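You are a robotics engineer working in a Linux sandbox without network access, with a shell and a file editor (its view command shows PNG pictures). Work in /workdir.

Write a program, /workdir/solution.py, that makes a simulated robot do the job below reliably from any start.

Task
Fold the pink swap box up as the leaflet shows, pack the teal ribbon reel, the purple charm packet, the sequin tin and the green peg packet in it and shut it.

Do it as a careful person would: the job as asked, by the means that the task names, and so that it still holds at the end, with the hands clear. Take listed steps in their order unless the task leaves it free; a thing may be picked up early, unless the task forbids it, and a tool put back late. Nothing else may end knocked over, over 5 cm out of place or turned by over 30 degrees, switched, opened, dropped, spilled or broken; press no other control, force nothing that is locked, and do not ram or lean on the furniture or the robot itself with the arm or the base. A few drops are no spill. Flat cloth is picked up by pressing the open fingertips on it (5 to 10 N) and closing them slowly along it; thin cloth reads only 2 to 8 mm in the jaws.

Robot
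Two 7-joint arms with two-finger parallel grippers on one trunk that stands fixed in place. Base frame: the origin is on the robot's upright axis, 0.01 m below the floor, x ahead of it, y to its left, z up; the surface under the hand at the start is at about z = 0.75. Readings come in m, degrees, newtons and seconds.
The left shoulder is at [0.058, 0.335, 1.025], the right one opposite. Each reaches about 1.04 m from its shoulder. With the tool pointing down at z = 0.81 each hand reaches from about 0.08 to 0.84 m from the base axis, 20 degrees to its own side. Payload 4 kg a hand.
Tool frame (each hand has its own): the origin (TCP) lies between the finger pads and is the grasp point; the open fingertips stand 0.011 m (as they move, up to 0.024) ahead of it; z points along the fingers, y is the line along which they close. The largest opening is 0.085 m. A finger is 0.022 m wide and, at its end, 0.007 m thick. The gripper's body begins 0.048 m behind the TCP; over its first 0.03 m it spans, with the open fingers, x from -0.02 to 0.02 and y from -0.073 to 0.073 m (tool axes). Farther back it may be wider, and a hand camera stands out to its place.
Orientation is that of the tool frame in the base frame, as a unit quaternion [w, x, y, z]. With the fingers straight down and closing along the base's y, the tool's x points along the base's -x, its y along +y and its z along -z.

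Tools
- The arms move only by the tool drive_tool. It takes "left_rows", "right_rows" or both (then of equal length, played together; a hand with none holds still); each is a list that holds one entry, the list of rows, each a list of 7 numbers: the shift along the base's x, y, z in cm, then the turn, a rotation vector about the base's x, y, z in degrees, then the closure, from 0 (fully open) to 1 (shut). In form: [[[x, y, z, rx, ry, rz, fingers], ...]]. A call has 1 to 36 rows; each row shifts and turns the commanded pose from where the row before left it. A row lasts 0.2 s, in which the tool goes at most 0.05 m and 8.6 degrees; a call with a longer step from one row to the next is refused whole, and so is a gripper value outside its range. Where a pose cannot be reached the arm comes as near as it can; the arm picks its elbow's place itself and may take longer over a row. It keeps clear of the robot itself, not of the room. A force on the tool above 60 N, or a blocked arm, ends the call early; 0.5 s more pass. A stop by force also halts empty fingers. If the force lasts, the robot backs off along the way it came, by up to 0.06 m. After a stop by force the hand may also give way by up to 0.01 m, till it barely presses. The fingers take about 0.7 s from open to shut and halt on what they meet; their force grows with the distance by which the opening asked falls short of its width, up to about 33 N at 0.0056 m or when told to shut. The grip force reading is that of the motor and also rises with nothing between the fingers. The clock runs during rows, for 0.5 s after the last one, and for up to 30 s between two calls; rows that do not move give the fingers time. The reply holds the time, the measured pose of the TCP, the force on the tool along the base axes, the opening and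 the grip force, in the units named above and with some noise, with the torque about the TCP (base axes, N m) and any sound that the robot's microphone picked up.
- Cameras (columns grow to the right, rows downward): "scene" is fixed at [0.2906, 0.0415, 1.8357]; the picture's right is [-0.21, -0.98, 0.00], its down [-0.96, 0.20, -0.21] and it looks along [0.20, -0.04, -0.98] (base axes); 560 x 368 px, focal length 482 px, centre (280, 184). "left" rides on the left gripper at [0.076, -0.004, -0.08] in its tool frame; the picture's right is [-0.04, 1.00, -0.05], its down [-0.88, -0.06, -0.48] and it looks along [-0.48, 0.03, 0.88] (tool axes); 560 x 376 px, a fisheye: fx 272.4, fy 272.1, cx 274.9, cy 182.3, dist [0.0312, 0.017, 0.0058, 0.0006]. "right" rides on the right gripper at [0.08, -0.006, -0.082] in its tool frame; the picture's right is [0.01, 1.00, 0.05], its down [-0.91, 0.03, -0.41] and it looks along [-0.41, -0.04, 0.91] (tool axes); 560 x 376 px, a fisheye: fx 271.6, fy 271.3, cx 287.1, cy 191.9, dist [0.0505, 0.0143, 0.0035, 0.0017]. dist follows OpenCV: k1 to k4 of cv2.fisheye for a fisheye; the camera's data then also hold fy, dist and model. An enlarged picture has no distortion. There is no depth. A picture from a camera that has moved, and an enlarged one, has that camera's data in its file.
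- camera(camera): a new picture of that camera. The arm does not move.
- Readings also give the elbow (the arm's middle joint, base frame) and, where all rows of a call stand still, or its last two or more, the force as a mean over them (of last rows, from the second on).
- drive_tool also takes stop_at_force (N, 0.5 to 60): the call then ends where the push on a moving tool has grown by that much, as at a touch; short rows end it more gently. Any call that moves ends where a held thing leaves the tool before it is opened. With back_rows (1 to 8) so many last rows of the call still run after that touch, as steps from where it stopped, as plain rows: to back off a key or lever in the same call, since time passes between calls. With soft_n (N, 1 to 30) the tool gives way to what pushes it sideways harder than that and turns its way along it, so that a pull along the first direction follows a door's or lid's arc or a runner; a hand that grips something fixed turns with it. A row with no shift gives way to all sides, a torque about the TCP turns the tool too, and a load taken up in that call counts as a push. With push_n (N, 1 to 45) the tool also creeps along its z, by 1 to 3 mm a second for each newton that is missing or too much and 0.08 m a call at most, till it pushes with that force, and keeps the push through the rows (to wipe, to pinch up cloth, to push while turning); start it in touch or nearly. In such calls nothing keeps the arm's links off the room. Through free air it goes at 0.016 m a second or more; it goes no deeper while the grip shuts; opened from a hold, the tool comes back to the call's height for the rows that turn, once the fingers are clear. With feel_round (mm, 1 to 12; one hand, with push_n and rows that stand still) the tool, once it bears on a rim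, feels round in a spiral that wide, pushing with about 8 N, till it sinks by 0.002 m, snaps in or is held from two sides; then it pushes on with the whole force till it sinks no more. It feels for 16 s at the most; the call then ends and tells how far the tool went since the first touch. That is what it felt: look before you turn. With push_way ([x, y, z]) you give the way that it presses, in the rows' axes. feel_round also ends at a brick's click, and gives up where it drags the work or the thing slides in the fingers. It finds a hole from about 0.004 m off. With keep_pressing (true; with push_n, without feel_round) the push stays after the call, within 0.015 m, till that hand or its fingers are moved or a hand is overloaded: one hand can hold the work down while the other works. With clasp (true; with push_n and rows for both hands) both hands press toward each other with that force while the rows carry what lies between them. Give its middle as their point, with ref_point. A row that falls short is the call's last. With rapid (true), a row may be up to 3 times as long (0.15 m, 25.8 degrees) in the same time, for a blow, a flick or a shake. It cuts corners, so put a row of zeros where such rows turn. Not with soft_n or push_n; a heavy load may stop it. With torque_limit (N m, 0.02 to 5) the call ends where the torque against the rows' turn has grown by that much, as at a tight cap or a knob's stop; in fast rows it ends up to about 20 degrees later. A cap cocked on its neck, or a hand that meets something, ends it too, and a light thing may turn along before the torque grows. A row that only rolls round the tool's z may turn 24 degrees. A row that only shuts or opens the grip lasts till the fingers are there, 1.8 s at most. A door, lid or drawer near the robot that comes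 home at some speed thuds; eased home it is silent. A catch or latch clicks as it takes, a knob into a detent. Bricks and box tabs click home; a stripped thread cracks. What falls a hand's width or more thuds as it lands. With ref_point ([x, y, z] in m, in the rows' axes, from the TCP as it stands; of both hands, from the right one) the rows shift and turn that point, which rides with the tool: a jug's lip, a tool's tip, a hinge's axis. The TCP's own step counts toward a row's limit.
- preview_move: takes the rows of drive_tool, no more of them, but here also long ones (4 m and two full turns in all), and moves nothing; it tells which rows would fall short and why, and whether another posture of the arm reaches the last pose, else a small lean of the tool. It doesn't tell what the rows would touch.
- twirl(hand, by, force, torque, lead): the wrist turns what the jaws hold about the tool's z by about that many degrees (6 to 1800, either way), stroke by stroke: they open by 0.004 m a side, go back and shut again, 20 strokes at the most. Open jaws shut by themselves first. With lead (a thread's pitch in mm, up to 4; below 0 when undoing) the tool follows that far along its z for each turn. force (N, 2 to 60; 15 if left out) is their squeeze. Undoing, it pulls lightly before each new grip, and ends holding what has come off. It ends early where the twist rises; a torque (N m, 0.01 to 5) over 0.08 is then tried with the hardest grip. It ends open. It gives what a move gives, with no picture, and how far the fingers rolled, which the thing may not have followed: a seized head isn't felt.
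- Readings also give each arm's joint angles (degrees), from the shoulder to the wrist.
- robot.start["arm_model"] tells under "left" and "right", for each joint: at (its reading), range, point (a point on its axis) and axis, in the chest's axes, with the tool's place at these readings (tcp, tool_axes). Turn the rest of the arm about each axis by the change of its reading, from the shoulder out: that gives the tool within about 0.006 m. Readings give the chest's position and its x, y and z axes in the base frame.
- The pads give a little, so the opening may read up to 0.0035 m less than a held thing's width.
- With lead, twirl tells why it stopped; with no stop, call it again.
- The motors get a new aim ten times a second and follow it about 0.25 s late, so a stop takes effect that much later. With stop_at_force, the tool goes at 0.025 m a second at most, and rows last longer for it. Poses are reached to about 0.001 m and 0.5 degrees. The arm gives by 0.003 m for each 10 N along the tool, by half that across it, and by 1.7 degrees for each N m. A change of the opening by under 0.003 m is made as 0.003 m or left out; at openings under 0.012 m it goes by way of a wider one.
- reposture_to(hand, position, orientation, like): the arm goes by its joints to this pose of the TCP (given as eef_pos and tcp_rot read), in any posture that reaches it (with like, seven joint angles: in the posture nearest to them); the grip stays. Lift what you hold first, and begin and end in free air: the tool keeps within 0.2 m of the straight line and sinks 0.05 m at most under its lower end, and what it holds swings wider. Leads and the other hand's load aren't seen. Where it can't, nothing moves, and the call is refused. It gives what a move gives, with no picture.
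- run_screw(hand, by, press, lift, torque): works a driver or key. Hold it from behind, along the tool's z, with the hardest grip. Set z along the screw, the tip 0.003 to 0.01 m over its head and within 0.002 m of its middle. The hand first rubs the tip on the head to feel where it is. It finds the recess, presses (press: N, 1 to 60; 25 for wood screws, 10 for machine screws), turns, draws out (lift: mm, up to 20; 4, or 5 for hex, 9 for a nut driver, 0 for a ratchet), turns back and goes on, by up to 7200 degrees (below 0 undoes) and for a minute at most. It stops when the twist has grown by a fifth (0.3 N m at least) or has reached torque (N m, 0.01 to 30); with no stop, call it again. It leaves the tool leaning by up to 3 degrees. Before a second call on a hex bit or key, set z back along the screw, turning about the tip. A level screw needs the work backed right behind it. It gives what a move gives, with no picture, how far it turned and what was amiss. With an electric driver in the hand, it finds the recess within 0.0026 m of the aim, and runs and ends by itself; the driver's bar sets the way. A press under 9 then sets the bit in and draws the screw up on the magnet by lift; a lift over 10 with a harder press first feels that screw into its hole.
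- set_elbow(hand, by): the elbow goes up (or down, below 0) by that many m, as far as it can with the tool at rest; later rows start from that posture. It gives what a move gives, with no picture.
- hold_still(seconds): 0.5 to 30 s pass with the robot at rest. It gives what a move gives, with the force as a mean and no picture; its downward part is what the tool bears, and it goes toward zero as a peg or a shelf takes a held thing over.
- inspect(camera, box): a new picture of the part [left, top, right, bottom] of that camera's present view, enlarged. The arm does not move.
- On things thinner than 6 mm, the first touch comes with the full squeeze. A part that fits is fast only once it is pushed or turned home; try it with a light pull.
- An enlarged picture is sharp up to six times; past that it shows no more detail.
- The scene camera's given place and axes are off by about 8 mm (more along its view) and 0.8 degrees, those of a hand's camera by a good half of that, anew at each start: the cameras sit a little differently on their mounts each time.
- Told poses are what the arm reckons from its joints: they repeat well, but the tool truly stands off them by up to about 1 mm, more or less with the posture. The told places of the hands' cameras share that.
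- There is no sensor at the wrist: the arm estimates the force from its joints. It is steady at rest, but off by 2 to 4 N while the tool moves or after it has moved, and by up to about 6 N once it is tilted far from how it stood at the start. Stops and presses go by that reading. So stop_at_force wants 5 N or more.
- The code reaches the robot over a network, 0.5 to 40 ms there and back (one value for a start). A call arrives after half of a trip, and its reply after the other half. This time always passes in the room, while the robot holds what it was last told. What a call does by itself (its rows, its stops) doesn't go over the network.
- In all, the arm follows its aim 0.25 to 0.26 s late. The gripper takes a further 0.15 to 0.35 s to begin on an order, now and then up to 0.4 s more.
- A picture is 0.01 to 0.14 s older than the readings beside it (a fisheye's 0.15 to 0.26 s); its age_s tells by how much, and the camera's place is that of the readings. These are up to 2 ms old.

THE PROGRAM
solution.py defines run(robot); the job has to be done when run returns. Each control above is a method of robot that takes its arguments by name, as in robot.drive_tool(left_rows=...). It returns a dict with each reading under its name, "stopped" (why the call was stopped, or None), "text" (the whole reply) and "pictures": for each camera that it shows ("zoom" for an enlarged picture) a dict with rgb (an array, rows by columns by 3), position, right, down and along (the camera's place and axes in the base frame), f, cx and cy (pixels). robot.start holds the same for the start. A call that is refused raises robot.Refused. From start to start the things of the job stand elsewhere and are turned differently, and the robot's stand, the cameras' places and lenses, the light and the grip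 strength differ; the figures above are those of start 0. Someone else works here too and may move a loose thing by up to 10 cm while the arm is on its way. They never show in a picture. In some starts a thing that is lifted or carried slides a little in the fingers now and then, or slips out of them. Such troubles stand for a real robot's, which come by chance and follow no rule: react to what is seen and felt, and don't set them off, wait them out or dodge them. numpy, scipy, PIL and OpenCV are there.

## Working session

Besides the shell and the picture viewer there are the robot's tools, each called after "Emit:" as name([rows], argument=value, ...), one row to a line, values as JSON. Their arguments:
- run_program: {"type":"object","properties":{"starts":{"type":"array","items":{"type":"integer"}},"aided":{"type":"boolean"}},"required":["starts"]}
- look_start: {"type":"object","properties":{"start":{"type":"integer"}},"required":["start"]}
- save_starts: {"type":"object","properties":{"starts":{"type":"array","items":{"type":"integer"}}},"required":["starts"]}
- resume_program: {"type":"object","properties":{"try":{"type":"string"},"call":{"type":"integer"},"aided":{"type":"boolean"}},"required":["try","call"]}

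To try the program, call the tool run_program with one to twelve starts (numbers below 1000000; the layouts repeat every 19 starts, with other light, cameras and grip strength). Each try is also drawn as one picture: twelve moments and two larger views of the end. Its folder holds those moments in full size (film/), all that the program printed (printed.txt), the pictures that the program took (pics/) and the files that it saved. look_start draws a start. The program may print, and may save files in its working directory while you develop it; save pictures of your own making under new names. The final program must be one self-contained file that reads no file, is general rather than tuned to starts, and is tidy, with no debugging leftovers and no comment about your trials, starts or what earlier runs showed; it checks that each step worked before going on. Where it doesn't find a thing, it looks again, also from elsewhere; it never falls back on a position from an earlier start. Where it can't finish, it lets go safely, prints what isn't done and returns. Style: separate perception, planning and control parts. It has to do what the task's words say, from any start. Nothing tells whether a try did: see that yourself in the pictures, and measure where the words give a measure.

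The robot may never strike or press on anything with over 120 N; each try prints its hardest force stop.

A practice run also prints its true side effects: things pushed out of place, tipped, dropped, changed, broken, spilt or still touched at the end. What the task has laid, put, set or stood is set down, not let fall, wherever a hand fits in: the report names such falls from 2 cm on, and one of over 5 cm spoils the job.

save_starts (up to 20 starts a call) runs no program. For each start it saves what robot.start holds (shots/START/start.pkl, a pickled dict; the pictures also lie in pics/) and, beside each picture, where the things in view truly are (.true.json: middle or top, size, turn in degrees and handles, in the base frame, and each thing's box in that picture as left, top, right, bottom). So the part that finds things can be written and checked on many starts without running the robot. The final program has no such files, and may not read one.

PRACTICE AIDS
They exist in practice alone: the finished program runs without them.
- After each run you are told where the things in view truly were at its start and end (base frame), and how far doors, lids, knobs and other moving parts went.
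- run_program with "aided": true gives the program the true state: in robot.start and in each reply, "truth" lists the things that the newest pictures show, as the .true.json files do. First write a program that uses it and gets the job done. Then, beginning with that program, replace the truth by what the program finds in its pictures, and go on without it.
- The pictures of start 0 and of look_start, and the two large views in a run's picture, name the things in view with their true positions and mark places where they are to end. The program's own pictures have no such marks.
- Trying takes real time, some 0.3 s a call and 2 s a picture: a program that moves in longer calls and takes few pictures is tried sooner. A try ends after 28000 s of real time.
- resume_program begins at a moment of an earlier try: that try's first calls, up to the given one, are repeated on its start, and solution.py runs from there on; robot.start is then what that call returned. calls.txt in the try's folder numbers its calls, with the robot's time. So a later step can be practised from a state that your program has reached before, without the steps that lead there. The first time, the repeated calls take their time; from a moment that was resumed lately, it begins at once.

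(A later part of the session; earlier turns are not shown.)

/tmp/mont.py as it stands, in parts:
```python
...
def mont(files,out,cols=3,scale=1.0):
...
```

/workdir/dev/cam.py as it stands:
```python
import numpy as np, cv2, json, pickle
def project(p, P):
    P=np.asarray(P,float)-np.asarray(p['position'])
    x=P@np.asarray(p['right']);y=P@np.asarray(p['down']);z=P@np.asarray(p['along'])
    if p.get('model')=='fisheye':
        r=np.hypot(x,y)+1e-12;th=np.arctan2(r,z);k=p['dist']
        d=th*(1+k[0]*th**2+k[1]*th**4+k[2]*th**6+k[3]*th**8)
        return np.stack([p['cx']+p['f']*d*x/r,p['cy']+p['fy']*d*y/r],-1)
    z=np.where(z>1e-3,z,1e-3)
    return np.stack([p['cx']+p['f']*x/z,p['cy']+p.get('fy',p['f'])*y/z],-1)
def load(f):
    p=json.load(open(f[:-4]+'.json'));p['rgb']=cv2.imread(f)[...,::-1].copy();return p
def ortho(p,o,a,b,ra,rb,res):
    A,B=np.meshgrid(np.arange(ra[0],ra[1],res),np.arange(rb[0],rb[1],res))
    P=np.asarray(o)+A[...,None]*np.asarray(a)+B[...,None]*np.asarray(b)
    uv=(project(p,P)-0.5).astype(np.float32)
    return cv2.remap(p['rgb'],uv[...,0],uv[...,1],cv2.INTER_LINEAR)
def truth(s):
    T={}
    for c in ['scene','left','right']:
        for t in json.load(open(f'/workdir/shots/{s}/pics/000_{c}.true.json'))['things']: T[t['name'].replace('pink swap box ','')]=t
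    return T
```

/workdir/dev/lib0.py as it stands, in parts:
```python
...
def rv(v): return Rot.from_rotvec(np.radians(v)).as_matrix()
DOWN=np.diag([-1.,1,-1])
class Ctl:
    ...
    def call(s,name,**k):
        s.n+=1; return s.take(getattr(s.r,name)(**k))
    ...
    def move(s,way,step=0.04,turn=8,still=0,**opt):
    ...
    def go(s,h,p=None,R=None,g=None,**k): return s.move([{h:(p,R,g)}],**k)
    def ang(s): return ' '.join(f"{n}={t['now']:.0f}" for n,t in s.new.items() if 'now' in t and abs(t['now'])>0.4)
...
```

Emit:
resume_program(try="006_start0", call=25, aided=true)

```text
start 0: the program ran to its end; ended at 183 s after 29 calls; force stops 0; side effects: swap box is still touched; picture: runs/008_start0/film.png
truly, at the start (base frame, m): pink swap box middle [0.48, 0.058, 0.751], turned -176.0 degrees; teal ribbon reel middle [0.595, 0.382, 0.759], turned 146.0 degrees; pink swap box inside top [0.48, 0.057, 0.753], turned -176.0 degrees; purple charm packet middle [0.643, -0.376, 0.759], turned -118.0 degrees; sequin tin middle [0.426, 0.412, 0.76], turned 52.0 degrees; green peg packet middle [0.497, -0.311, 0.758], turned 176.0 degrees; pink swap box wall top middle [0.471, 0.196, 0.751], turned to -0.0 degrees (shut 90.0, open 0.0); pink swap box inner wall middle [0.47, 0.223, 0.751], turned to 0.0 degrees (shut 90.0, open 0.0); pink swap box front wall middle [0.473, 0.169, 0.751], turned to -0.0 degrees (shut 90.0, open 0.0); pink swap box left front ear middle [0.578, 0.177, 0.751], turned to -0.0 degrees (shut 90.0, open 0.0); pink swap box right front ear middle [0.368, 0.164, 0.751], turned to -0.0 degrees (shut 90.0, open 0.0); pink swap box right lid wing middle [0.398, -0.167, 0.751], turned to 0.0 degrees (shut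 90.0, open 0.0); pink swap box lid middle [0.493, -0.158, 0.751], turned to 0.0 degrees (shut 90.0, open 0.0); pink swap box left side middle [0.585, 0.065, 0.751], turned to 0.0 degrees (shut 90.0, open 0.0); pink swap box lid flap middle [0.5, -0.258, 0.751], turned to 0.0 degrees (shut 90.0, open 0.0); pink swap box right back ear middle [0.382, -0.058, 0.751], turned to 0.0 degrees (shut 90.0, open 0.0)
truly, at the end (base frame, m): pink swap box middle [0.479, 0.06, 0.751], turned -176.0 degrees; teal ribbon reel middle [0.595, 0.382, 0.759], turned 146.0 degrees; pink swap box inside top [0.479, 0.058, 0.753], turned -176.0 degrees; purple charm packet middle [0.643, -0.376, 0.759], turned -118.0 degrees; sequin tin middle [0.426, 0.412, 0.76], turned 52.0 degrees; green peg packet middle [0.497, -0.311, 0.758], turned 176.0 degrees; pink swap box left side middle [0.572, 0.067, 0.773], turned to 60.8 degrees (shut 90.0, open 0.0); pink swap box right side middle [0.374, 0.052, 0.751], turned to 0.0 degrees (shut 90.0, open 0.0); pink swap box back wall middle [0.488, -0.05, 0.751], turned to 0.0 degrees (shut 90.0, open 0.0); pink swap box left back ear middle [0.581, -0.042, 0.772], turned to -1.3 degrees (shut 90.0, open 0.0); pink swap box left front ear middle [0.564, 0.179, 0.772], turned to -1.3 degrees (shut 90.0, open 0.0); pink swap box right back ear middle [0.383, -0.058, 0.751], turned to 0.0 degrees (shut 90.0, open 0.0); pink swap box front wall middle [0.471, 0.171, 0.751], turned to -0.0 degrees (shut 90.0, open 0.0); pink swap box right front ear middle [0.366, 0.164, 0.751], turned to -0.0 degrees (shut 90.0, open 0.0); pink swap box wall top middle [0.469, 0.198, 0.751], turned to -0.0 degrees (shut 90.0, open 0.0); pink swap box inner wall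 middle [0.467, 0.225, 0.751], turned to -0.0 degrees (shut 90.0, open 0.0)
truly, parts that move: pink swap box wall top turns from 90 (shut) to 0 (open) degrees: -0 at the start, -0 to -0 on the way, -0 at the end; pink swap box inner wall turns from 90 (shut) to 0 (open) degrees: 0 at the start, 0 to 0 on the way, -0 at the end; pink swap box front wall turns from 90 (shut) to 0 (open) degrees: -0 at the start, -0 to -0 on the way, -0 at the end; pink swap box left front ear turns from 90 (shut) to 0 (open) degrees: -0 at the start, -1.8 to -0 on the way, -1.3 at the end; pink swap box right front ear turns from 90 (shut) to 0 (open) degrees: -0 at the start, -0 to -0 on the way, -0 at the end; pink swap box right lid wing turns from 90 (shut) to 0 (open) degrees: 0 at the start, 0 to 0 on the way, 0 at the end; pink swap box lid turns from 90 (shut) to 0 (open) degrees: 0 at the start, 0 to 0 on the way, 0 at the end; pink swap box left side turns from 90 (shut) to 0 (open) degrees: 0 at the start, 0 to 135.3 on the way, 60.8 at the end
0 135.1 72.5
0 135.2 74.0
0 135.1 75.2
0 135.1 76.1
0 135.3 76.9
0 135.2 77.5
30 135.1 80.2
30 135.2 80.3
0 135.0 80.3
0 135.3 80.3
back 60.8 64.4
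back 45.7 64.4
back 34.8 60.8
```

```bash
cd /workdir
cat > dev/e4.py <<'E'
def run(robot):
    C=Ctl(robot)
    Rl=rv([0,-28,0])@DOWN
    Rl=rv([0,28,0])@DOWN if (rv([0,28,0])@DOWN@[-0.48,0.03,0.88])[2]<-0.98 else Rl
    cam=np.array([0.076,-0.004,-0.08])
    C.move([{'right':([0.42,-0.45,1.06],DOWN,1)}])
    for y in (0.16,-0.02,-0.18):
        C.go('left',np.array([0.48,y,1.05])-Rl@cam,Rl,1,still=2)
        C.call('inspect',camera='left',box=[85,50,465,310])
    Rr=np.array([[1.,0,0],[0,0,1],[0,-1,0]])
    Rr=rv([90,0,0])@DOWN
    C.move([{'left':(np.array([0.48,-0.08,1.28])-Rl@cam,)},{'right':([0.48,0.0,0.9],Rr,1)}],still=2)
    for g in (1,0.55,0):
        r=C.go('right',g=g,still=5); print(r['right_eef_pos'],r['right_tcp_rot'],r['right_finger_gap'],r['stopped'])
        C.call('inspect',camera='left',box=[150,90,370,240])
    for g in (0.2,0.4,0.6,0.8,0.9,1):
        r=C.go('right',g=g,still=4); print(g,r['right_finger_gap'])
    r=C.go('right',R=rv([0,90,0])@Rr,still=3); print(r['right_eef_pos'],r['right_tcp_rot'],r['right_finger_gap'],r['stopped'])
    C.call('inspect',camera='left',box=[150,90,370,240])
E
cat dev/lib0.py dev/e4.py > solution.py
```

```text
(no output)
```

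Emit:
run_program(starts=[0])

```text
start 0: the program ran to its end; ended at 29 s after 22 calls; force stops 0; side effects: none; picture: runs/009_start0/film.png
truly, at the start (base frame, m): pink swap box middle [0.48, 0.058, 0.751], turned -176.0 degrees; teal ribbon reel middle [0.595, 0.382, 0.759], turned 146.0 degrees; pink swap box inside top [0.48, 0.057, 0.753], turned -176.0 degrees; purple charm packet middle [0.643, -0.376, 0.759], turned -118.0 degrees; sequin tin middle [0.426, 0.412, 0.76], turned 52.0 degrees; green peg packet middle [0.497, -0.311, 0.758], turned 176.0 degrees; pink swap box wall top middle [0.471, 0.196, 0.751], turned to -0.0 degrees (shut 90.0, open 0.0); pink swap box inner wall middle [0.47, 0.223, 0.751], turned to 0.0 degrees (shut 90.0, open 0.0); pink swap box front wall middle [0.473, 0.169, 0.751], turned to -0.0 degrees (shut 90.0, open 0.0); pink swap box left front ear middle [0.578, 0.177, 0.751], turned to -0.0 degrees (shut 90.0, open 0.0); pink swap box right front ear middle [0.368, 0.164, 0.751], turned to -0.0 degrees (shut 90.0, open 0.0); pink swap box right lid wing middle [0.398, -0.167, 0.751], turned to 0.0 degrees (shut 90.0, open 0.0); pink swap box lid middle [0.493, -0.158, 0.751], turned to 0.0 degrees (shut 90.0, open 0.0); pink swap box left side middle [0.585, 0.065, 0.751], turned to 0.0 degrees (shut 90.0, open 0.0); pink swap box lid flap middle [0.5, -0.258, 0.751], turned to 0.0 degrees (shut 90.0, open 0.0); pink swap box right back ear middle [0.382, -0.058, 0.751], turned to 0.0 degrees (shut 90.0, open 0.0)
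truly, at the end (base frame, m): pink swap box middle [0.48, 0.058, 0.751], turned -176.0 degrees; teal ribbon reel middle [0.595, 0.382, 0.759], turned 146.0 degrees; pink swap box inside top [0.48, 0.057, 0.753], turned -176.0 degrees; purple charm packet middle [0.643, -0.376, 0.759], turned -118.0 degrees; sequin tin middle [0.426, 0.412, 0.76], turned 52.0 degrees; green peg packet middle [0.497, -0.311, 0.758], turned 176.0 degrees; pink swap box back wall middle [0.487, -0.052, 0.751], turned to -0.0 degrees (shut 90.0, open 0.0); pink swap box left back ear middle [0.592, -0.045, 0.751], turned to 0.0 degrees (shut 90.0, open 0.0); pink swap box lid middle [0.493, -0.158, 0.751], turned to 0.0 degrees (shut 90.0, open 0.0); pink swap box right back ear middle [0.382, -0.058, 0.751], turned to 0.0 degrees (shut 90.0, open 0.0); pink swap box left side middle [0.585, 0.065, 0.751], turned to 0.0 degrees (shut 90.0, open 0.0); pink swap box left lid wing middle [0.589, -0.155, 0.751], turned to 0.0 degrees (shut 90.0, open 0.0); pink swap box right side middle [0.374, 0.052, 0.751], turned to 0.0 degrees (shut 90.0, open 0.0); pink swap box right lid wing middle [0.398, -0.167, 0.751], turned to 0.0 degrees (shut 90.0, open 0.0); pink swap box lid flap middle [0.5, -0.258, 0.751], turned to 0.0 degrees (shut 90.0, open 0.0); pink swap box front wall middle [0.473, 0.169, 0.751], turned to -0.0 degrees (shut 90.0, open 0.0)
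truly, parts that move: pink swap box wall top turns from 90 (shut) to 0 (open) degrees: -0 at the start, -0 to -0 on the way, -0 at the end; pink swap box inner wall turns from 90 (shut) to 0 (open) degrees: 0 at the start, 0 to 0 on the way, 0 at the end; pink swap box front wall turns from 90 (shut) to 0 (open) degrees: -0 at the start, -0 to -0 on the way, -0 at the end; pink swap box left front ear turns from 90 (shut) to 0 (open) degrees: -0 at the start, -0 to -0 on the way, -0 at the end; pink swap box right front ear turns from 90 (shut) to 0 (open) degrees: -0 at the start, -0 to -0 on the way, -0 at the end; pink swap box right lid wing turns from 90 (shut) to 0 (open) degrees: 0 at the start, 0 to 0 on the way, 0 at the end; pink swap box lid turns from 90 (shut) to 0 (open) degrees: 0 at the start, 0 to 0 on the way, 0 at the end; pink swap box left side turns from 90 (shut) to 0 (open) degrees: 0 at the start, 0 to 0 on the way, 0 at the end
[0.4199, -0.4495, 1.0601] [0.001, 0.001, 1.0, -0.001] 0.0 None
[0.4199, -0.4495, 1.0601] [0.001, 0.001, 1.0, -0.001] 0.038 None
[0.4199, -0.4495, 1.0601] [0.001, 0.001, 1.0, -0.001] 0.0853 None
0.2 0.0679
0.4 0.0513
0.6 0.0339
0.8 0.0171
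0.9 0.0084
1 0.0
[0.4193, -0.4492, 1.0587] [-0.296, -0.001, 0.955, 0.0] 0.0 None
```

```bash
cd /workdir; cat runs/009*/calls.txt | head -12; python3 - <<'E'
import sys,glob; sys.path.insert(0,'dev')
from cam import *; from mont import mont
fs=sorted(glob.glob('runs/009*/pics/*zoom.png'))
a=np.radians(93.57); u=np.array([np.cos(a),np.sin(a),0]); v=np.array([-u[1],u[0],0])
ims=[]
for f,(lo,hi) in zip([fs[0],fs[2]],[(-0.15,0.2),(-0.35,0.0)]):
    p=load(f); print({k:p[k] for k in p if k!='rgb'})
    res=0.0004
    im=ortho(p,[0.48,0.0584,0.7527],u,v,(lo,hi),(-0.14,0.14),res)[...,::-1].copy()
    ims.append(im)
print({k:x for k,x in load(fs[3]).items() if k!='rgb'})
mont(ims,'v/a.png',2)
E
```

```text
1 2.1 s drive_tool
2 3.8 s drive_tool
3 3.9 s inspect
4 5.8 s drive_tool
5 5.8 s inspect
6 7.9 s drive_tool
7 7.9 s inspect
8 8.9 s drive_tool
9 10.6 s drive_tool
10 10.6 s inspect
11 12.9 s drive_tool
12 12.9 s inspect
{'position': [0.4794, 0.1609, 1.0508], 'right': [0.0558, 0.9981, 0.0258], 'down': [0.9984, -0.056, 0.0054], 'along': [0.0068, 0.0254, -0.9996], 'f': 315.6, 'cx': 279.6, 'cy': 283.7, 'age_s': 0.173}
{'position': [0.4785, -0.0565, 1.0511], 'right': [0.0479, 0.9987, 0.0136], 'down': [0.9986, -0.0482, 0.0231], 'along': [0.0238, 0.0124, -0.9997], 'f': 315.6, 'cx': 279.6, 'cy': 283.7, 'age_s': 0.17}
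{'position': [0.475, -0.0452, 1.0718], 'right': [0.0454, 0.9989, 0.0118], 'down': [0.9984, -0.0457, 0.0325], 'along': [0.033, 0.0103, -0.9994], 'f': 633.7, 'cx': 321.7, 'cy': 326.2, 'age_s': 0.163}
```

View /workdir/v/a.png

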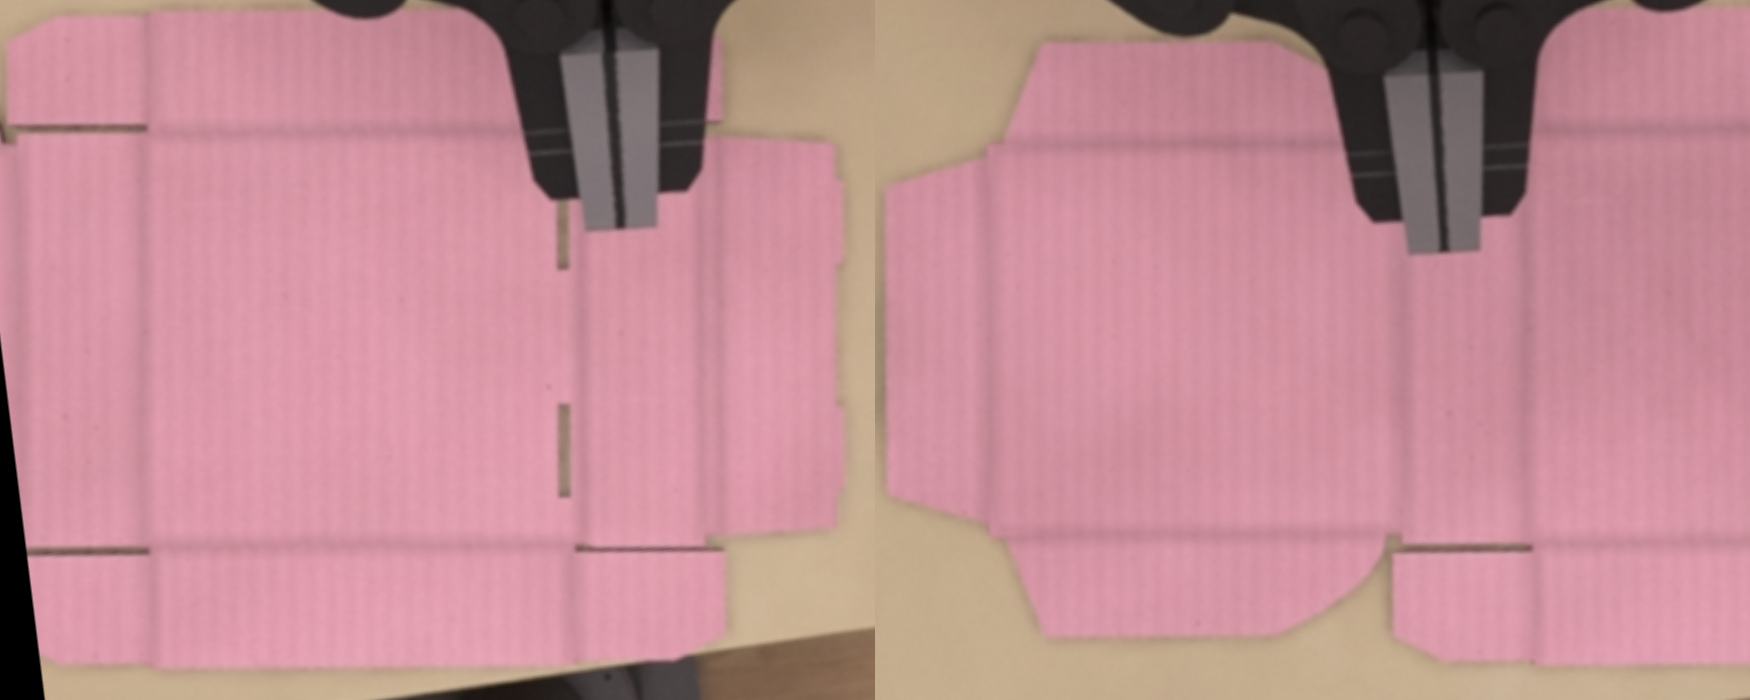

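```bash
cd /workdir; cat > dev/e4.py <<'E'
def run(robot):
    C=Ctl(robot)
    Rr=rv([90,0,0])@DOWN
    C.move([{'left':([0.45,0.5,1.05],DOWN,1)}])
    r=C.move([{'right':([0.40,0.10,1.0],Rr,1)}],still=2); print(r['text'][-300:])
    def shot():
        p=robot.start['pictures']['scene']; d=np.array([0.40,0.0,1.0])-p['position']
        x=p['cx']+p['f']*(d@p['right'])/(d@p['along']); y=p['cy']+p['f']*(d@p['down'])/(d@p['along'])
        C.call('inspect',camera='scene',box=[int(x-105),int(y-69),int(x+105),int(y+69)])
    for g in (1,0.4,0):
        r=C.go('right',g=g,still=5); print(r['right_eef_pos'],r['right_tcp_rot'],r['right_finger_gap'],r['stopped']); shot()
    r=C.go('right',R=rv([0,90,0])@Rr,g=1,still=3); print(r['text'][-300:])
    for g in (1,0.4,0):
        r=C.go('right',g=g,still=5); print(r['right_eef_pos'],r['right_tcp_rot'],r['right_finger_gap'],r['stopped']); shot()
    r=robot.preview_move(left_rows=[[[-5,0,-8,0,0,0,1]]+[[0,-1.5,0,0,0,0,1]]*30]); print(r)
    r=robot.preview_move(left_rows=[[[5,0,0,0,0,0,1]]*10]); print(r)
    r=robot.preview_move(left_rows=[[[5,0,0,0,0,0,1]]*2]); print(r)
E
cat dev/lib0.py dev/e4.py > solution.py
```

```text
(no output)
```

Emit:
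run_program(starts=[0], aided=true)

```text
start 0: the program ran to its end; ended at 23 s after 18 calls; force stops 0; side effects: none; picture: runs/010_start0/film.png
truly, at the start (base frame, m): pink swap box middle [0.48, 0.058, 0.751], turned -176.0 degrees; teal ribbon reel middle [0.595, 0.382, 0.759], turned 146.0 degrees; pink swap box inside top [0.48, 0.057, 0.753], turned -176.0 degrees; purple charm packet middle [0.643, -0.376, 0.759], turned -118.0 degrees; sequin tin middle [0.426, 0.412, 0.76], turned 52.0 degrees; green peg packet middle [0.497, -0.311, 0.758], turned 176.0 degrees; pink swap box wall top middle [0.471, 0.196, 0.751], turned to -0.0 degrees (shut 90.0, open 0.0); pink swap box inner wall middle [0.47, 0.223, 0.751], turned to 0.0 degrees (shut 90.0, open 0.0); pink swap box front wall middle [0.473, 0.169, 0.751], turned to -0.0 degrees (shut 90.0, open 0.0); pink swap box left front ear middle [0.578, 0.177, 0.751], turned to -0.0 degrees (shut 90.0, open 0.0); pink swap box right front ear middle [0.368, 0.164, 0.751], turned to -0.0 degrees (shut 90.0, open 0.0); pink swap box right lid wing middle [0.398, -0.167, 0.751], turned to 0.0 degrees (shut 90.0, open 0.0); pink swap box lid middle [0.493, -0.158, 0.751], turned to 0.0 degrees (shut 90.0, open 0.0); pink swap box left side middle [0.585, 0.065, 0.751], turned to 0.0 degrees (shut 90.0, open 0.0); pink swap box lid flap middle [0.5, -0.258, 0.751], turned to 0.0 degrees (shut 90.0, open 0.0); pink swap box right back ear middle [0.382, -0.058, 0.751], turned to 0.0 degrees (shut 90.0, open 0.0)
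truly, at the end (base frame, m): pink swap box middle [0.48, 0.058, 0.751], turned -176.0 degrees; teal ribbon reel middle [0.595, 0.382, 0.759], turned 146.0 degrees; pink swap box inside top [0.48, 0.057, 0.753], turned -176.0 degrees; purple charm packet middle [0.643, -0.376, 0.759], turned -118.0 degrees; sequin tin middle [0.426, 0.412, 0.76], turned 52.0 degrees; green peg packet middle [0.497, -0.311, 0.758], turned 176.0 degrees; pink swap box right side middle [0.374, 0.052, 0.751], turned to 0.0 degrees (shut 90.0, open 0.0); pink swap box right front ear middle [0.368, 0.164, 0.751], turned to -0.0 degrees (shut 90.0, open 0.0); pink swap box front wall middle [0.473, 0.169, 0.751], turned to -0.0 degrees (shut 90.0, open 0.0); pink swap box wall top middle [0.471, 0.196, 0.751], turned to -0.0 degrees (shut 90.0, open 0.0); pink swap box inner wall middle [0.47, 0.223, 0.751], turned to 0.0 degrees (shut 90.0, open 0.0); pink swap box right back ear middle [0.382, -0.058, 0.751], turned to 0.0 degrees (shut 90.0, open 0.0); pink swap box back wall middle [0.487, -0.052, 0.751], turned to -0.0 degrees (shut 90.0, open 0.0); pink swap box left side middle [0.585, 0.065, 0.751], turned to 0.0 degrees (shut 90.0, open 0.0); pink swap box left front ear middle [0.578, 0.177, 0.751], turned to -0.0 degrees (shut 90.0, open 0.0); pink swap box left back ear middle [0.592, -0.045, 0.751], turned to 0.0 degrees (shut 90.0, open 0.0)
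truly, parts that move: pink swap box wall top turns from 90 (shut) to 0 (open) degrees: -0 at the start, -0 to -0 on the way, -0 at the end; pink swap box inner wall turns from 90 (shut) to 0 (open) degrees: 0 at the start, 0 to 0 on the way, 0 at the end; pink swap box front wall turns from 90 (shut) to 0 (open) degrees: -0 at the start, -0 to -0 on the way, -0 at the end; pink swap box left front ear turns from 90 (shut) to 0 (open) degrees: -0 at the start, -0 to -0 on the way, -0 at the end; pink swap box right front ear turns from 90 (shut) to 0 (open) degrees: -0 at the start, -0 to -0 on the way, -0 at the end; pink swap box right lid wing turns from 90 (shut) to 0 (open) degrees: 0 at the start, 0 to 0 on the way, 0 at the end; pink swap box lid turns from 90 (shut) to 0 (open) degrees: 0 at the start, 0 to 0 on the way, 0 at the end; pink swap box left side turns from 90 (shut) to 0 (open) degrees: 0 at the start, 0 to 0 on the way, 0 at the end
rm packet', 'centre': [0.643, -0.376, 0.759], 'size': [0.052, 0.035, 0.019], 'yaw': -118.0, 'tilt': 0, 'foot_top_z': [0.75, 0.769]}, {'name': 'sequin tin', 'centre': [0.426, 0.412, 0.76], 'size': [0.047, 0.047, 0.019], 'yaw': 52.0, 'tilt': 0, 'foot_top_z': [0.75, 0.769]}, {'name': 'green peg packet', 'centre': [0.497, -0.311, 0.758], 'size': [0.059, 0.034, 0.017], 'yaw': 176.0, 'tilt': 0, 'foot_top_z': [0.75, 0.767]}, {'name': 'pink swap box right side', 'centre': [0.374, 0.052, 0.751], 'moves': 'turns', 'axis': [-0.06, 1.0, 0.0], 'pivot': [0.399, 0.053, 0.751], 'now': 0.0, 'shut_open': [90.0, 0.0]}, {'name': 'pink swap box right front ear', 'centre': [0.368, 0.164, 0.751], 'handles': [[0.37, 0.187, 0.751]], 'moves': 'turns', 'axis': [1.0, 0.06, 0.0], 'pivot': [0.369, 0.135, 0.751], 'now': -0.0, 'shut_open': [90.0, 0.0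]}, {'name': 'pink swap box front wall', 'centre': [0.473, 0.169, 0.751], 'moves': 'turns', 'axis': [1.0, 0.06, 0.0], 'pivot': [0.475, 0.145, 0.751], 'now': -0.0, 'shut_open': [90.0, 0.0]}, {'name': 'pink swap box wall top', 'centre': [0.471, 0.196, 0.751], 'moves': 'turns', 'axis': [1.0, 0.06, 0.0], 'pivot': [0.472, 0.193, 0.751], 'now': -0.0, 'shut_open': [90.0, 0.0]}, {'name': 'pink swap box inner wall', 'centre': [0.47, 0.223, 0.751], 'handles': [[0.469, 0.239, 0.751]], 'moves': 'turns', 'axis': [1.0, 0.06, 0.0], 'pivot': [0.471, 0.199, 0.751], 'now': 0.0, 'shut_open': [90.0, 0.0]}, {'name': 'pink swap box right back ear', 'centre': [0.382, -0.058, 0.751], 'handles': [[0.387, -0.078, 0.751]], 'moves': 'turns', 'axis': [-1.0, -0.06, 0.0], 'pivot': [0.379, -0.031, 0.751], 'now': 0.0, 'shut_open': [90.0, 0.0]}, {'name': 'pink swap box back wall', 'centre': [0.487, -0.052, 0.751], 'moves': 'turns', 'axis': [-1.0, -0.06, 0.0], 'pivot': [0.485, -0.028, 0.751], 'now': -0.0, 'shut_open': [90.0, 0.0]}, {'name': 'pink swap box left side', 'centre': [0.585, 0.065, 0.751], 'moves': 'turns', 'axis': [0.06, -1.0, 0.0], 'pivot': [0.561, 0.063, 0.751], 'now': 0.0, 'shut_open': [90.0, 0.0]}, {'name': 'pink swap box left front ear', 'centre': [0.578, 0.177, 0.751], 'handles': [[0.567, 0.199, 0.751]], 'moves': 'turns', 'axis': [1.0, 0.06, 0.0], 'pivot': [0.581, 0.148, 0.751], 'now': -0.0, 'shut_open': [90.0, 0.0]}, {'name': 'pink swap box left back ear', 'centre': [0.592, -0.045, 0.751], 'handles': [[0.584, -0.066, 0.751]], 'moves': 'turns', 'axis': [-1.0, -0.06, 0.0], 'pivot': [0.591, -0.018, 0.751], 'now': 0.0, 'shut_open': [90.0, 0.0]}], 'pictures': {}}
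```

```bash
cd /workdir; head -c 900 runs/010*/printed.txt; python3 - <<'E'
import sys,glob; sys.path.insert(0,'dev')
from cam import *; from mont import mont; from lib0 import *
fs=sorted(glob.glob('runs/010*/pics/*zoom.png'))
Rr=rv([90,0,0])@DOWN; R2=rv([0,90,0])@Rr
ims=[]
for i,R,ax in ((0,Rr,0),(3,R2,1),(4,R2,1),(5,R2,1)):
    p=load(fs[i]); res=0.00035
    im=ortho(p,[0.40,0.10,1.0],R[:,2],R[:,ax],(-0.24,0.05),(-0.09,0.12),res)[...,::-1]
    im=(255*(im/255.)**0.55).astype(np.uint8).copy()
    for t in range(-240,50,20):
        x=int((t/1000+0.24)/res); cv2.line(im,(x,0),(x,12),(0,0,255)); cv2.putText(im,str(t),(x-15,25),0,0.4,(0,0,255))
        for s in range(-80,120,20): cv2.circle(im,(x,int((s/1000+0.09)/res)),1,(0,0,255),-1)
    for s in range(-80,120,20): cv2.putText(im,str(s),(790,int((s/1000+0.09)/res)+4),0,0.4,(0,0,255))
    ims.append(im)
mont(ims,'v/a.png',2)
E
```

```text
0.0
right_grasp_force: 26.7
right_joint angles: [-25.7, 94.7, -86.5, 121.9, 9.3, -6.6, 176.5]
right_elbow: [0.4339, -0.522, 0.997]
right joints allow a turn about the tool's z of: [360.0, -80.0]
chest position: [0.0001, -0.0001, 1.0248]
chest axes: [[1.0, 0.0, 0.0], [0.0, 1.0, 0.0], [0.0, 0.0, 1.0]]
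[0.4002, 0.1, 1.0] [0.001, 0.001, 0.708, 0.706] 0.0 None
[0.4002, 0.1, 1.0] [0.001, 0.001, 0.708, 0.706] 0.0513 None
[0.4002, 0.1, 1.0] [0.001, 0.001, 0.708, 0.706] 0.0853 None
right_grasp_force: 26.8
right_joint angles: [-25.7, 97.5, -88.9, 121.7, -20.0, -6.5, 117.3]
right_elbow: [0.432, -0.5221, 0.9759]
right joints allow a turn about the tool's z of: [360.0, -170.0]
chest position: [0.0001, -0.0001, 1.0248]
chest axes: [[1.0, 0.0, 0.0], [0.0, 1.0, 0.0], [0.0, 0.0, 1.0]]
[0.3997, 0.0999, 0.9998] [-0.5, 0.499, 0.501, 0.5] 0.0 None
[0.3996, 0.0999, 0.9998] [-0.5, 0.499, 0.501, 0.501] 0.0508 N
```

View /workdir/v/a.png

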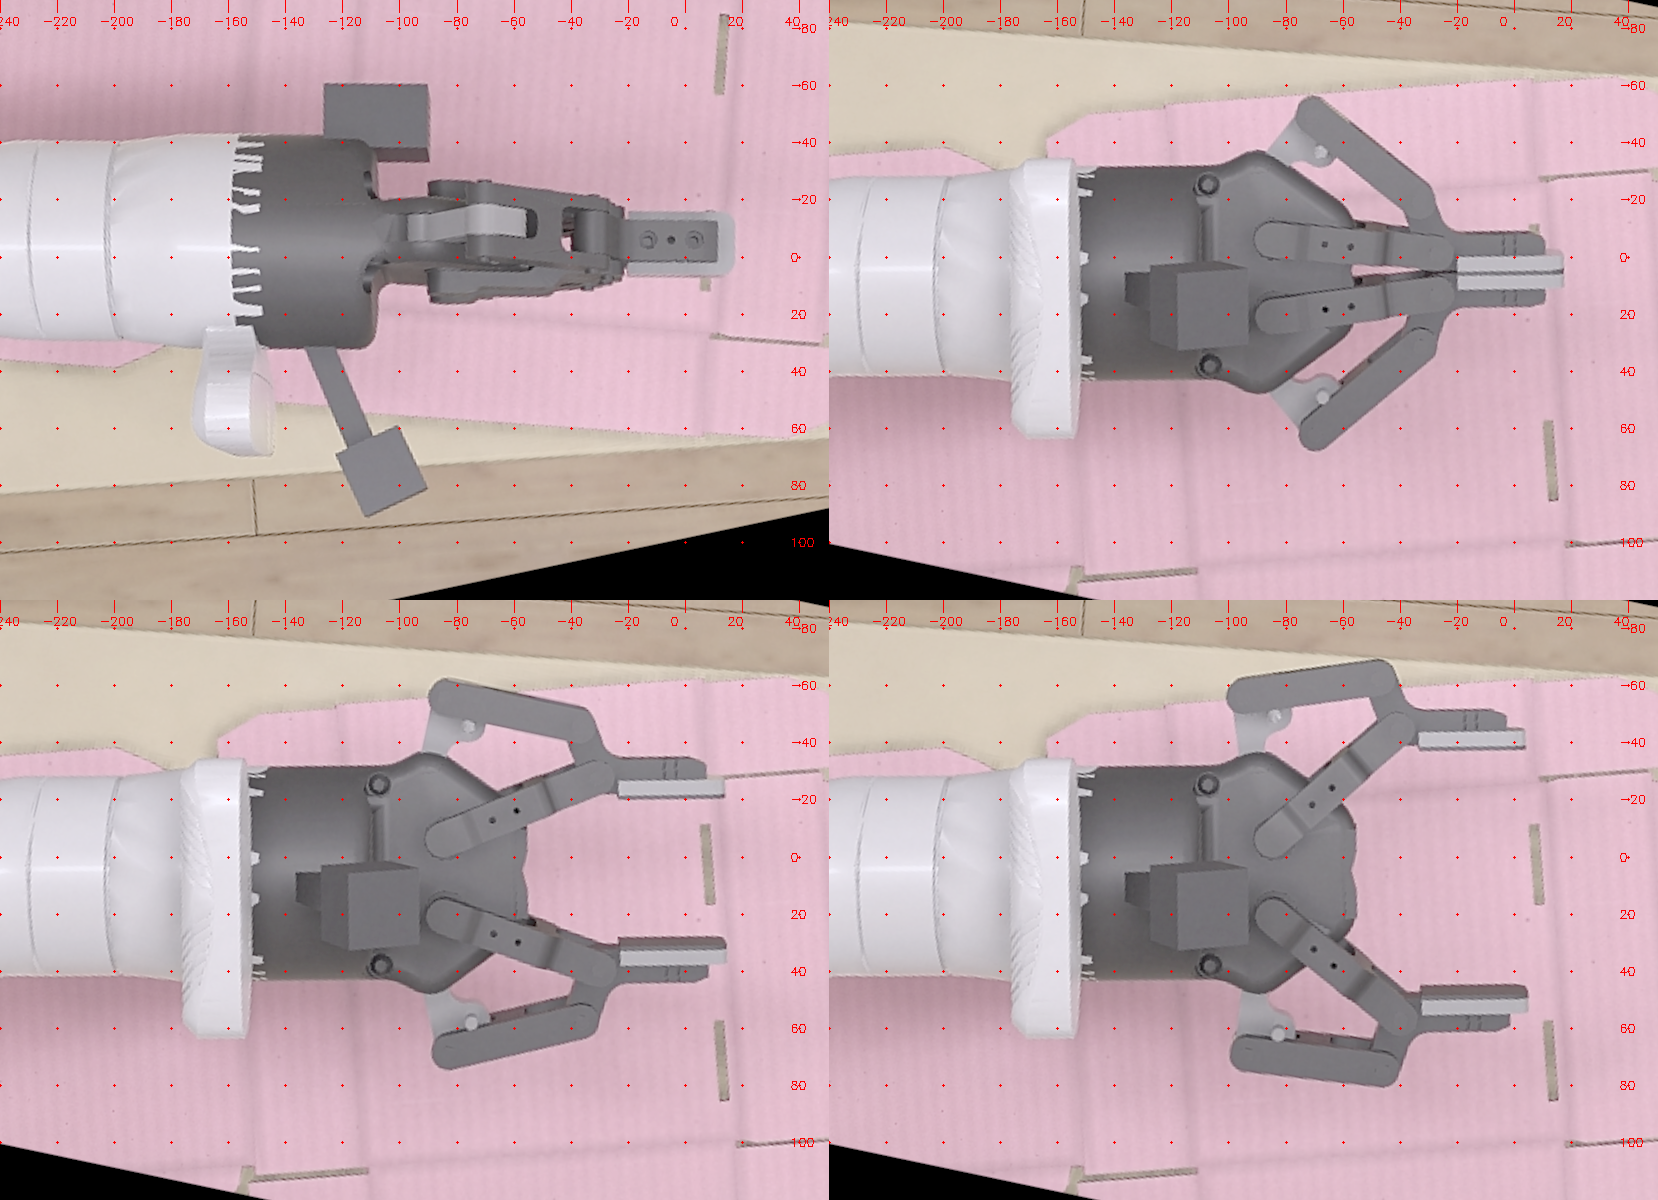

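```bash
cd /workdir
cat > dev/geo.py <<'E'
import numpy as np, pickle
from scipy.spatial.transform import Rotation as Rot
from scipy.spatial import cKDTree
def rv(v): return Rot.from_rotvec(np.radians(v)).as_matrix()
def boxpts(x0,x1,y0,y1,d0,d1,s=4):
    g=np.stack(np.meshgrid(*[np.linspace(a,b,max(2,int(abs(b-a)/s)+1)) for a,b in((x0,x1),(y0,y1),(-d0,-d1))],indexing='ij'),-1)
    m=np.ones(g.shape[:3],bool); m[1:-1,1:-1,1:-1]=False
    return g[m]
def hand(gap=0):
    h=gap/2; b=np.interp(gap,[0,25,51,70,85],[0,1,3.5,8,13]); P=[]
    ey=np.interp(gap,[0,51,85],[56,62,63]); ed=np.interp(gap,[0,51,85],[87,100,111])
    for s in(1,-1):
        P+=[boxpts(-11,11,s*h,s*(h+6.5),b,b+37),boxpts(-8,8,s*(h+6),s*(h+13),b+6,b+42),boxpts(-15,15,s*h,s*(h+17),b+40,b+52)]
        for t in np.linspace(0,1,12):
            y=(h+24)*(1-t)+ey*t; d=(b+50)*(1-t)+ed*t; P.append(boxpts(-14,14,s*(y-5.5),s*(y+5.5),d-5.5,d+5.5))
    P+=[boxpts(-20,20,-42,42,85,125),boxpts(-56,-28,-15,15,107,144),boxpts(64,96,-22,22,108,139),boxpts(30,75,-46,46,162,190)]
    a=np.linspace(0,2*np.pi,48)
    for d in range(125,380,5): r=38 if d<290 else 47; P.append(np.c_[r*np.cos(a),r*np.sin(a),-d+0*a])
    return np.vstack(P)
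def att(cam=90,lean=0,to=0):
    c,t=np.radians([cam,to]); x=np.array([np.cos(c),np.sin(c),0]); z=np.array([0,0,-1.])
    return rv(lean*np.array([-np.sin(t),np.cos(t),0]))@np.c_[x,np.cross(z,x),z]
def rect(a,b,w): return [(a,-w),(b,-w),(b,w),(a,w)]
PAN={'floor':(None,None,None,rect(-86.7,86.6,81.5)),
 'front':('floor',(86.6,0),(1,0),rect(86.6,134.6,81.5)),'top':('front',(134.6,0),(1,0),rect(134.6,141.3,78.5)),
 'inner':('top',(141.3,0),(1,0),[(141.3,-78.5),(188,-75.5),(188,75.5),(141.3,78.5)]),
 'back':('floor',(-86.7,0),(-1,0),rect(-134.5,-86.7,81.5)),'lid':('back',(-134.5,0),(-1,0),rect(-297.5,-134.5,76.9)),
 'flap':('lid',(-297.5,0),(-1,0),[(-336.5,-60),(-297.5,-71),(-297.5,71),(-336.5,60)])}
for s,n in((1,'N'),(-1,'F')):
    m=lambda P:[(a,s*b) for a,b in P]
    PAN['side'+n]=('floor',(0,s*81.5),(0,s),m([(-83.2,81.5),(83.2,81.5),(83.2,130),(-83.2,130)]))
    PAN['fear'+n]=('side'+n,(83.2,0),(1,0),m([(83.2,84),(142,84),(142,117.5),(126,128.5),(83.2,128.5)]))
    PAN['bear'+n]=('side'+n,(-83.2,0),(-1,0),m([(-83.2,84),(-137.5,84),(-137.5,117.5),(-120,128.5),(-83.2,128.5)]))
    PAN['wing'+n]=('lid',(0,s*76.9),(0,s),m([(-141,76.9),(-143.5,87),(-153,98),(-167,108),(-184,115),(-276,115),(-291,76.9)]))
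def fold(name,P,ang):
    while PAN[name][0]:
        par,p,o,_=PAN[name]; p=np.array([*p,1.6]); P=(P-p)@rv(ang.get(name,0)*np.array([o[1],-o[0],0])).T+p; name=par
    return P
import cv2
_c={}
def panelpts(ang,names=None):
    out=[]
    for n in names or PAN:
        if n not in _c:
            Q=np.array(PAN[n][3],np.float32); lo,hi=Q.min(0),Q.max(0)
            _c[n]=np.array([(a,b,1.6) for a in np.linspace(lo[0],hi[0],int((hi[0]-lo[0])/3)+2) for b in np.linspace(lo[1],hi[1],int((hi[1]-lo[1])/3)+2) if cv2.pointPolygonTest(Q,(float(a),float(b)),True)>-.01])
        out.append(fold(n,_c[n],ang))
    return np.vstack(out)
def put(p,R,gap=0): return hand(gap)@R.T+np.array(p,float)
def dist(A,B): return cKDTree(A).query(B)[0].min()
AM=pickle.load(open('/workdir/shots/0/start.pkl','rb'))['arm_model']
def fk(h,q):
    m=AM[h]; R=np.eye(3); t=np.array([0,0,1.0248]); pts=[];ax=[]
    for p,a,d in zip(m['point'],m['axis'],np.array(q)-m['at']):
        p=np.array(p);a=np.array(a); pts.append(R@p+t); ax.append(R@a); Q=rv(a*d); t=t+R@(p-Q@p); R=R@Q
    return R@m['tcp']+t,R@np.array(m['tool_axes']).T,np.array(pts),np.array(ax)
E
python3 - <<'E'
import sys; sys.path.insert(0,'dev')
from geo import *
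print(fk('left',[5.0, 62.7, -39.5, 67.0, 39.3, 63.2, 130.5])[:2]); print(fk('right',[-25.7, 94.7, -86.5, 121.9, 9.3, -6.6, 176.5])[:2])
for h in('left','right'):
    r=fk(h,[0]*7); print(np.round(r[0],4),np.round(r[1],2),np.round(r[2],4),np.round(r[3],2),sep='\n')
print('006',dist(put((0,-55,30),att()),put((0,25,6),att(90,45,180))))
walls=['sideN','sideF','bearN','bearF','fearN','fearF']
for s,n in((-1,'F'),(1,'N')):
  res=[]
  for la in(0,15):
    A=cKDTree(np.vstack([put((0,s*v,z),att(90,la,0)) for v,z in((55,28),(80,34),(110,42),(130,25),(147,0))]))
    W=cKDTree(np.vstack([panelpts({'sideF':80,'side'+n:a},walls) for a in(70,90,110,136)]))
    for pu in(0,-15,-30):
      for pv in(0,15,30):
        for cam in(90,60):
          for lean in(25,35,45):
            B=put((pu,-s*pv,6),att(cam,lean,180)); a=A.query(B)[0].min(); w=W.query(B)[0].min()-1.5
            res.append((round(min(a,w+8),1),round(a),round(w),la,pu,pv,cam,lean))
  for la in(0,15):
    for pu in(0,-15,-30): print(n,sorted([r for r in res if r[3]==la and r[4]==pu])[::-1][:3])
E
```

```text
(array([0.6229636 , 0.09781334, 0.77340705]), array([[-9.98153021e-01, -6.07401087e-02, -1.19021361e-03],
       [-6.07410538e-02,  9.98153490e-01,  6.34982329e-04],
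       [ 1.14956667e-03,  7.06224061e-04, -9.99999250e-01]]))
(array([0.40041653, 0.09970517, 1.00024321]), array([[-9.99992570e-01,  8.39806810e-05,  3.91231398e-03],
       [ 3.91188670e-03,  1.28715464e-03,  9.99991835e-01],
       [ 7.91848802e-05,  9.99999668e-01, -1.38729315e-03]]))
[0.06   0.3286 2.0694]
[[-1.  0.  0.]
 [-0. -1.  0.]
 [ 0.  0.  1.]]
[[0.06   0.33   0.8964]
 [0.06   0.3353 1.0248]
 [0.06   0.3417 1.2352]
 [0.06   0.3353 1.4455]
 [0.06   0.3291 1.654 ]
 [0.06   0.3289 1.7599]
 [0.06   0.3286 1.9274]]
[[ 0.  0. -1.]
 [-0.  1.  0.]
 [-0.  0.  1.]
 [-0.  1. -0.]
 [ 0.  0.  1.]
 [ 0.  1. -0.]
 [ 0.  0.  1.]]
[ 0.0598 -0.3286  2.0694]
[[-1.  0. -0.]
 [-0. -1. -0.]
 [-0. -0.  1.]]
[[ 0.06   -0.33    0.8964]
 [ 0.06   -0.3354  1.0248]
 [ 0.06   -0.3417  1.2352]
 [ 0.06   -0.3354  1.4455]
 [ 0.06   -0.329   1.654 ]
 [ 0.06   -0.3289  1.7599]
 [ 0.0599 -0.3286  1.9274]]
[[ 0.  0.  1.]
 [-0.  1.  0.]
 [-0.  0. -1.]
 [-0.  1.  0.]
 [-0.  0. -1.]
 [-0.  1.  0.]
 [ 0.  0. -1.]]
006 18.286679866958465
F [(np.float64(22.1), 22, 29, 0, 0, 30, 60, 45), (np.float64(20.6), 21, 39, 0, 0, 30, 90, 45), (np.float64(14.7), 15, 39, 0, 0, 30, 90, 35)]
F [(np.float64(25.9), 26, 39, 0, -15, 30, 90, 45), (np.float64(25.3), 25, 34, 0, -15, 15, 90, 45), (np.float64(24.5), 25, 29, 0, -15, 30, 60, 45)]
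F [(np.float64(36.1), 36, 39, 0, -30, 30, 90, 45), (np.float64(36.1), 36, 34, 0, -30, 15, 90, 45), (np.float64(28.4), 28, 30, 0, -30, 30, 60, 45)]
F [(np.float64(36.6), 37, 39, 15, 0, 30, 90, 45), (np.float64(36.3), 36, 32, 15, 0, 15, 90, 45), (np.float64(28.2), 28, 29, 15, 0, 30, 60, 45)]
F [(np.float64(46.9), 47, 39, 15, -15, 30, 90, 45), (np.float64(40.0), 40, 34, 15, -15, 15, 90, 45), (np.float64(32.2), 32, 39, 15, -15, 30, 90, 35)]
F [(np.float64(46.9), 58, 39, 15, -30, 30, 90, 45), (np.float64(44.3), 44, 39, 15, -30, 30, 90, 35), (np.float64(41.7), 44, 34, 15, -30, 15, 90, 45)]
N [(np.float64(7.1), 7, 20, 0, 0, 30, 90, 45), (np.float64(7.1), 7, 17, 0, 0, 15, 90, 45), (np.float64(7.1), 7, 17, 0, 0, 0, 90, 45)]
N [(np.float64(18.4), 18, 20, 0, -15, 30, 90, 45), (np.float64(18.4), 18, 17, 0, -15, 15, 90, 45), (np.float64(18.4), 18, 17, 0, -15, 0, 90, 45)]
N [(np.float64(28.0), 32, 20, 0, -30, 30, 90, 45), (np.float64(25.2), 32, 17, 0, -30, 15, 90, 45), (np.float64(21.9), 22, 17, 0, -30, 0, 90, 45)]
N [(np.float64(27.6), 31, 20, 15, 0, 30, 90, 45), (np.float64(24.7), 31, 17, 15, 0, 15, 90, 45), (np.float64(21.5), 22, 17, 15, 0, 0, 90, 45)]
N [(np.float64(27.6), 45, 20, 15, -15, 30, 90, 45), (np.float64(25.4), 25, 35, 15, -15, 30, 90, 35), (np.float64(25.3), 25, 32, 15, -15, 15, 90, 35)]
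N [(np.float64(38.9), 39, 35, 15, -30, 30, 90, 35), (np.float64(38.6), 39, 32, 15, -30, 15, 90, 35), (np.float64(28.0), 58, 20, 15, -30, 30, 90, 45)]
```

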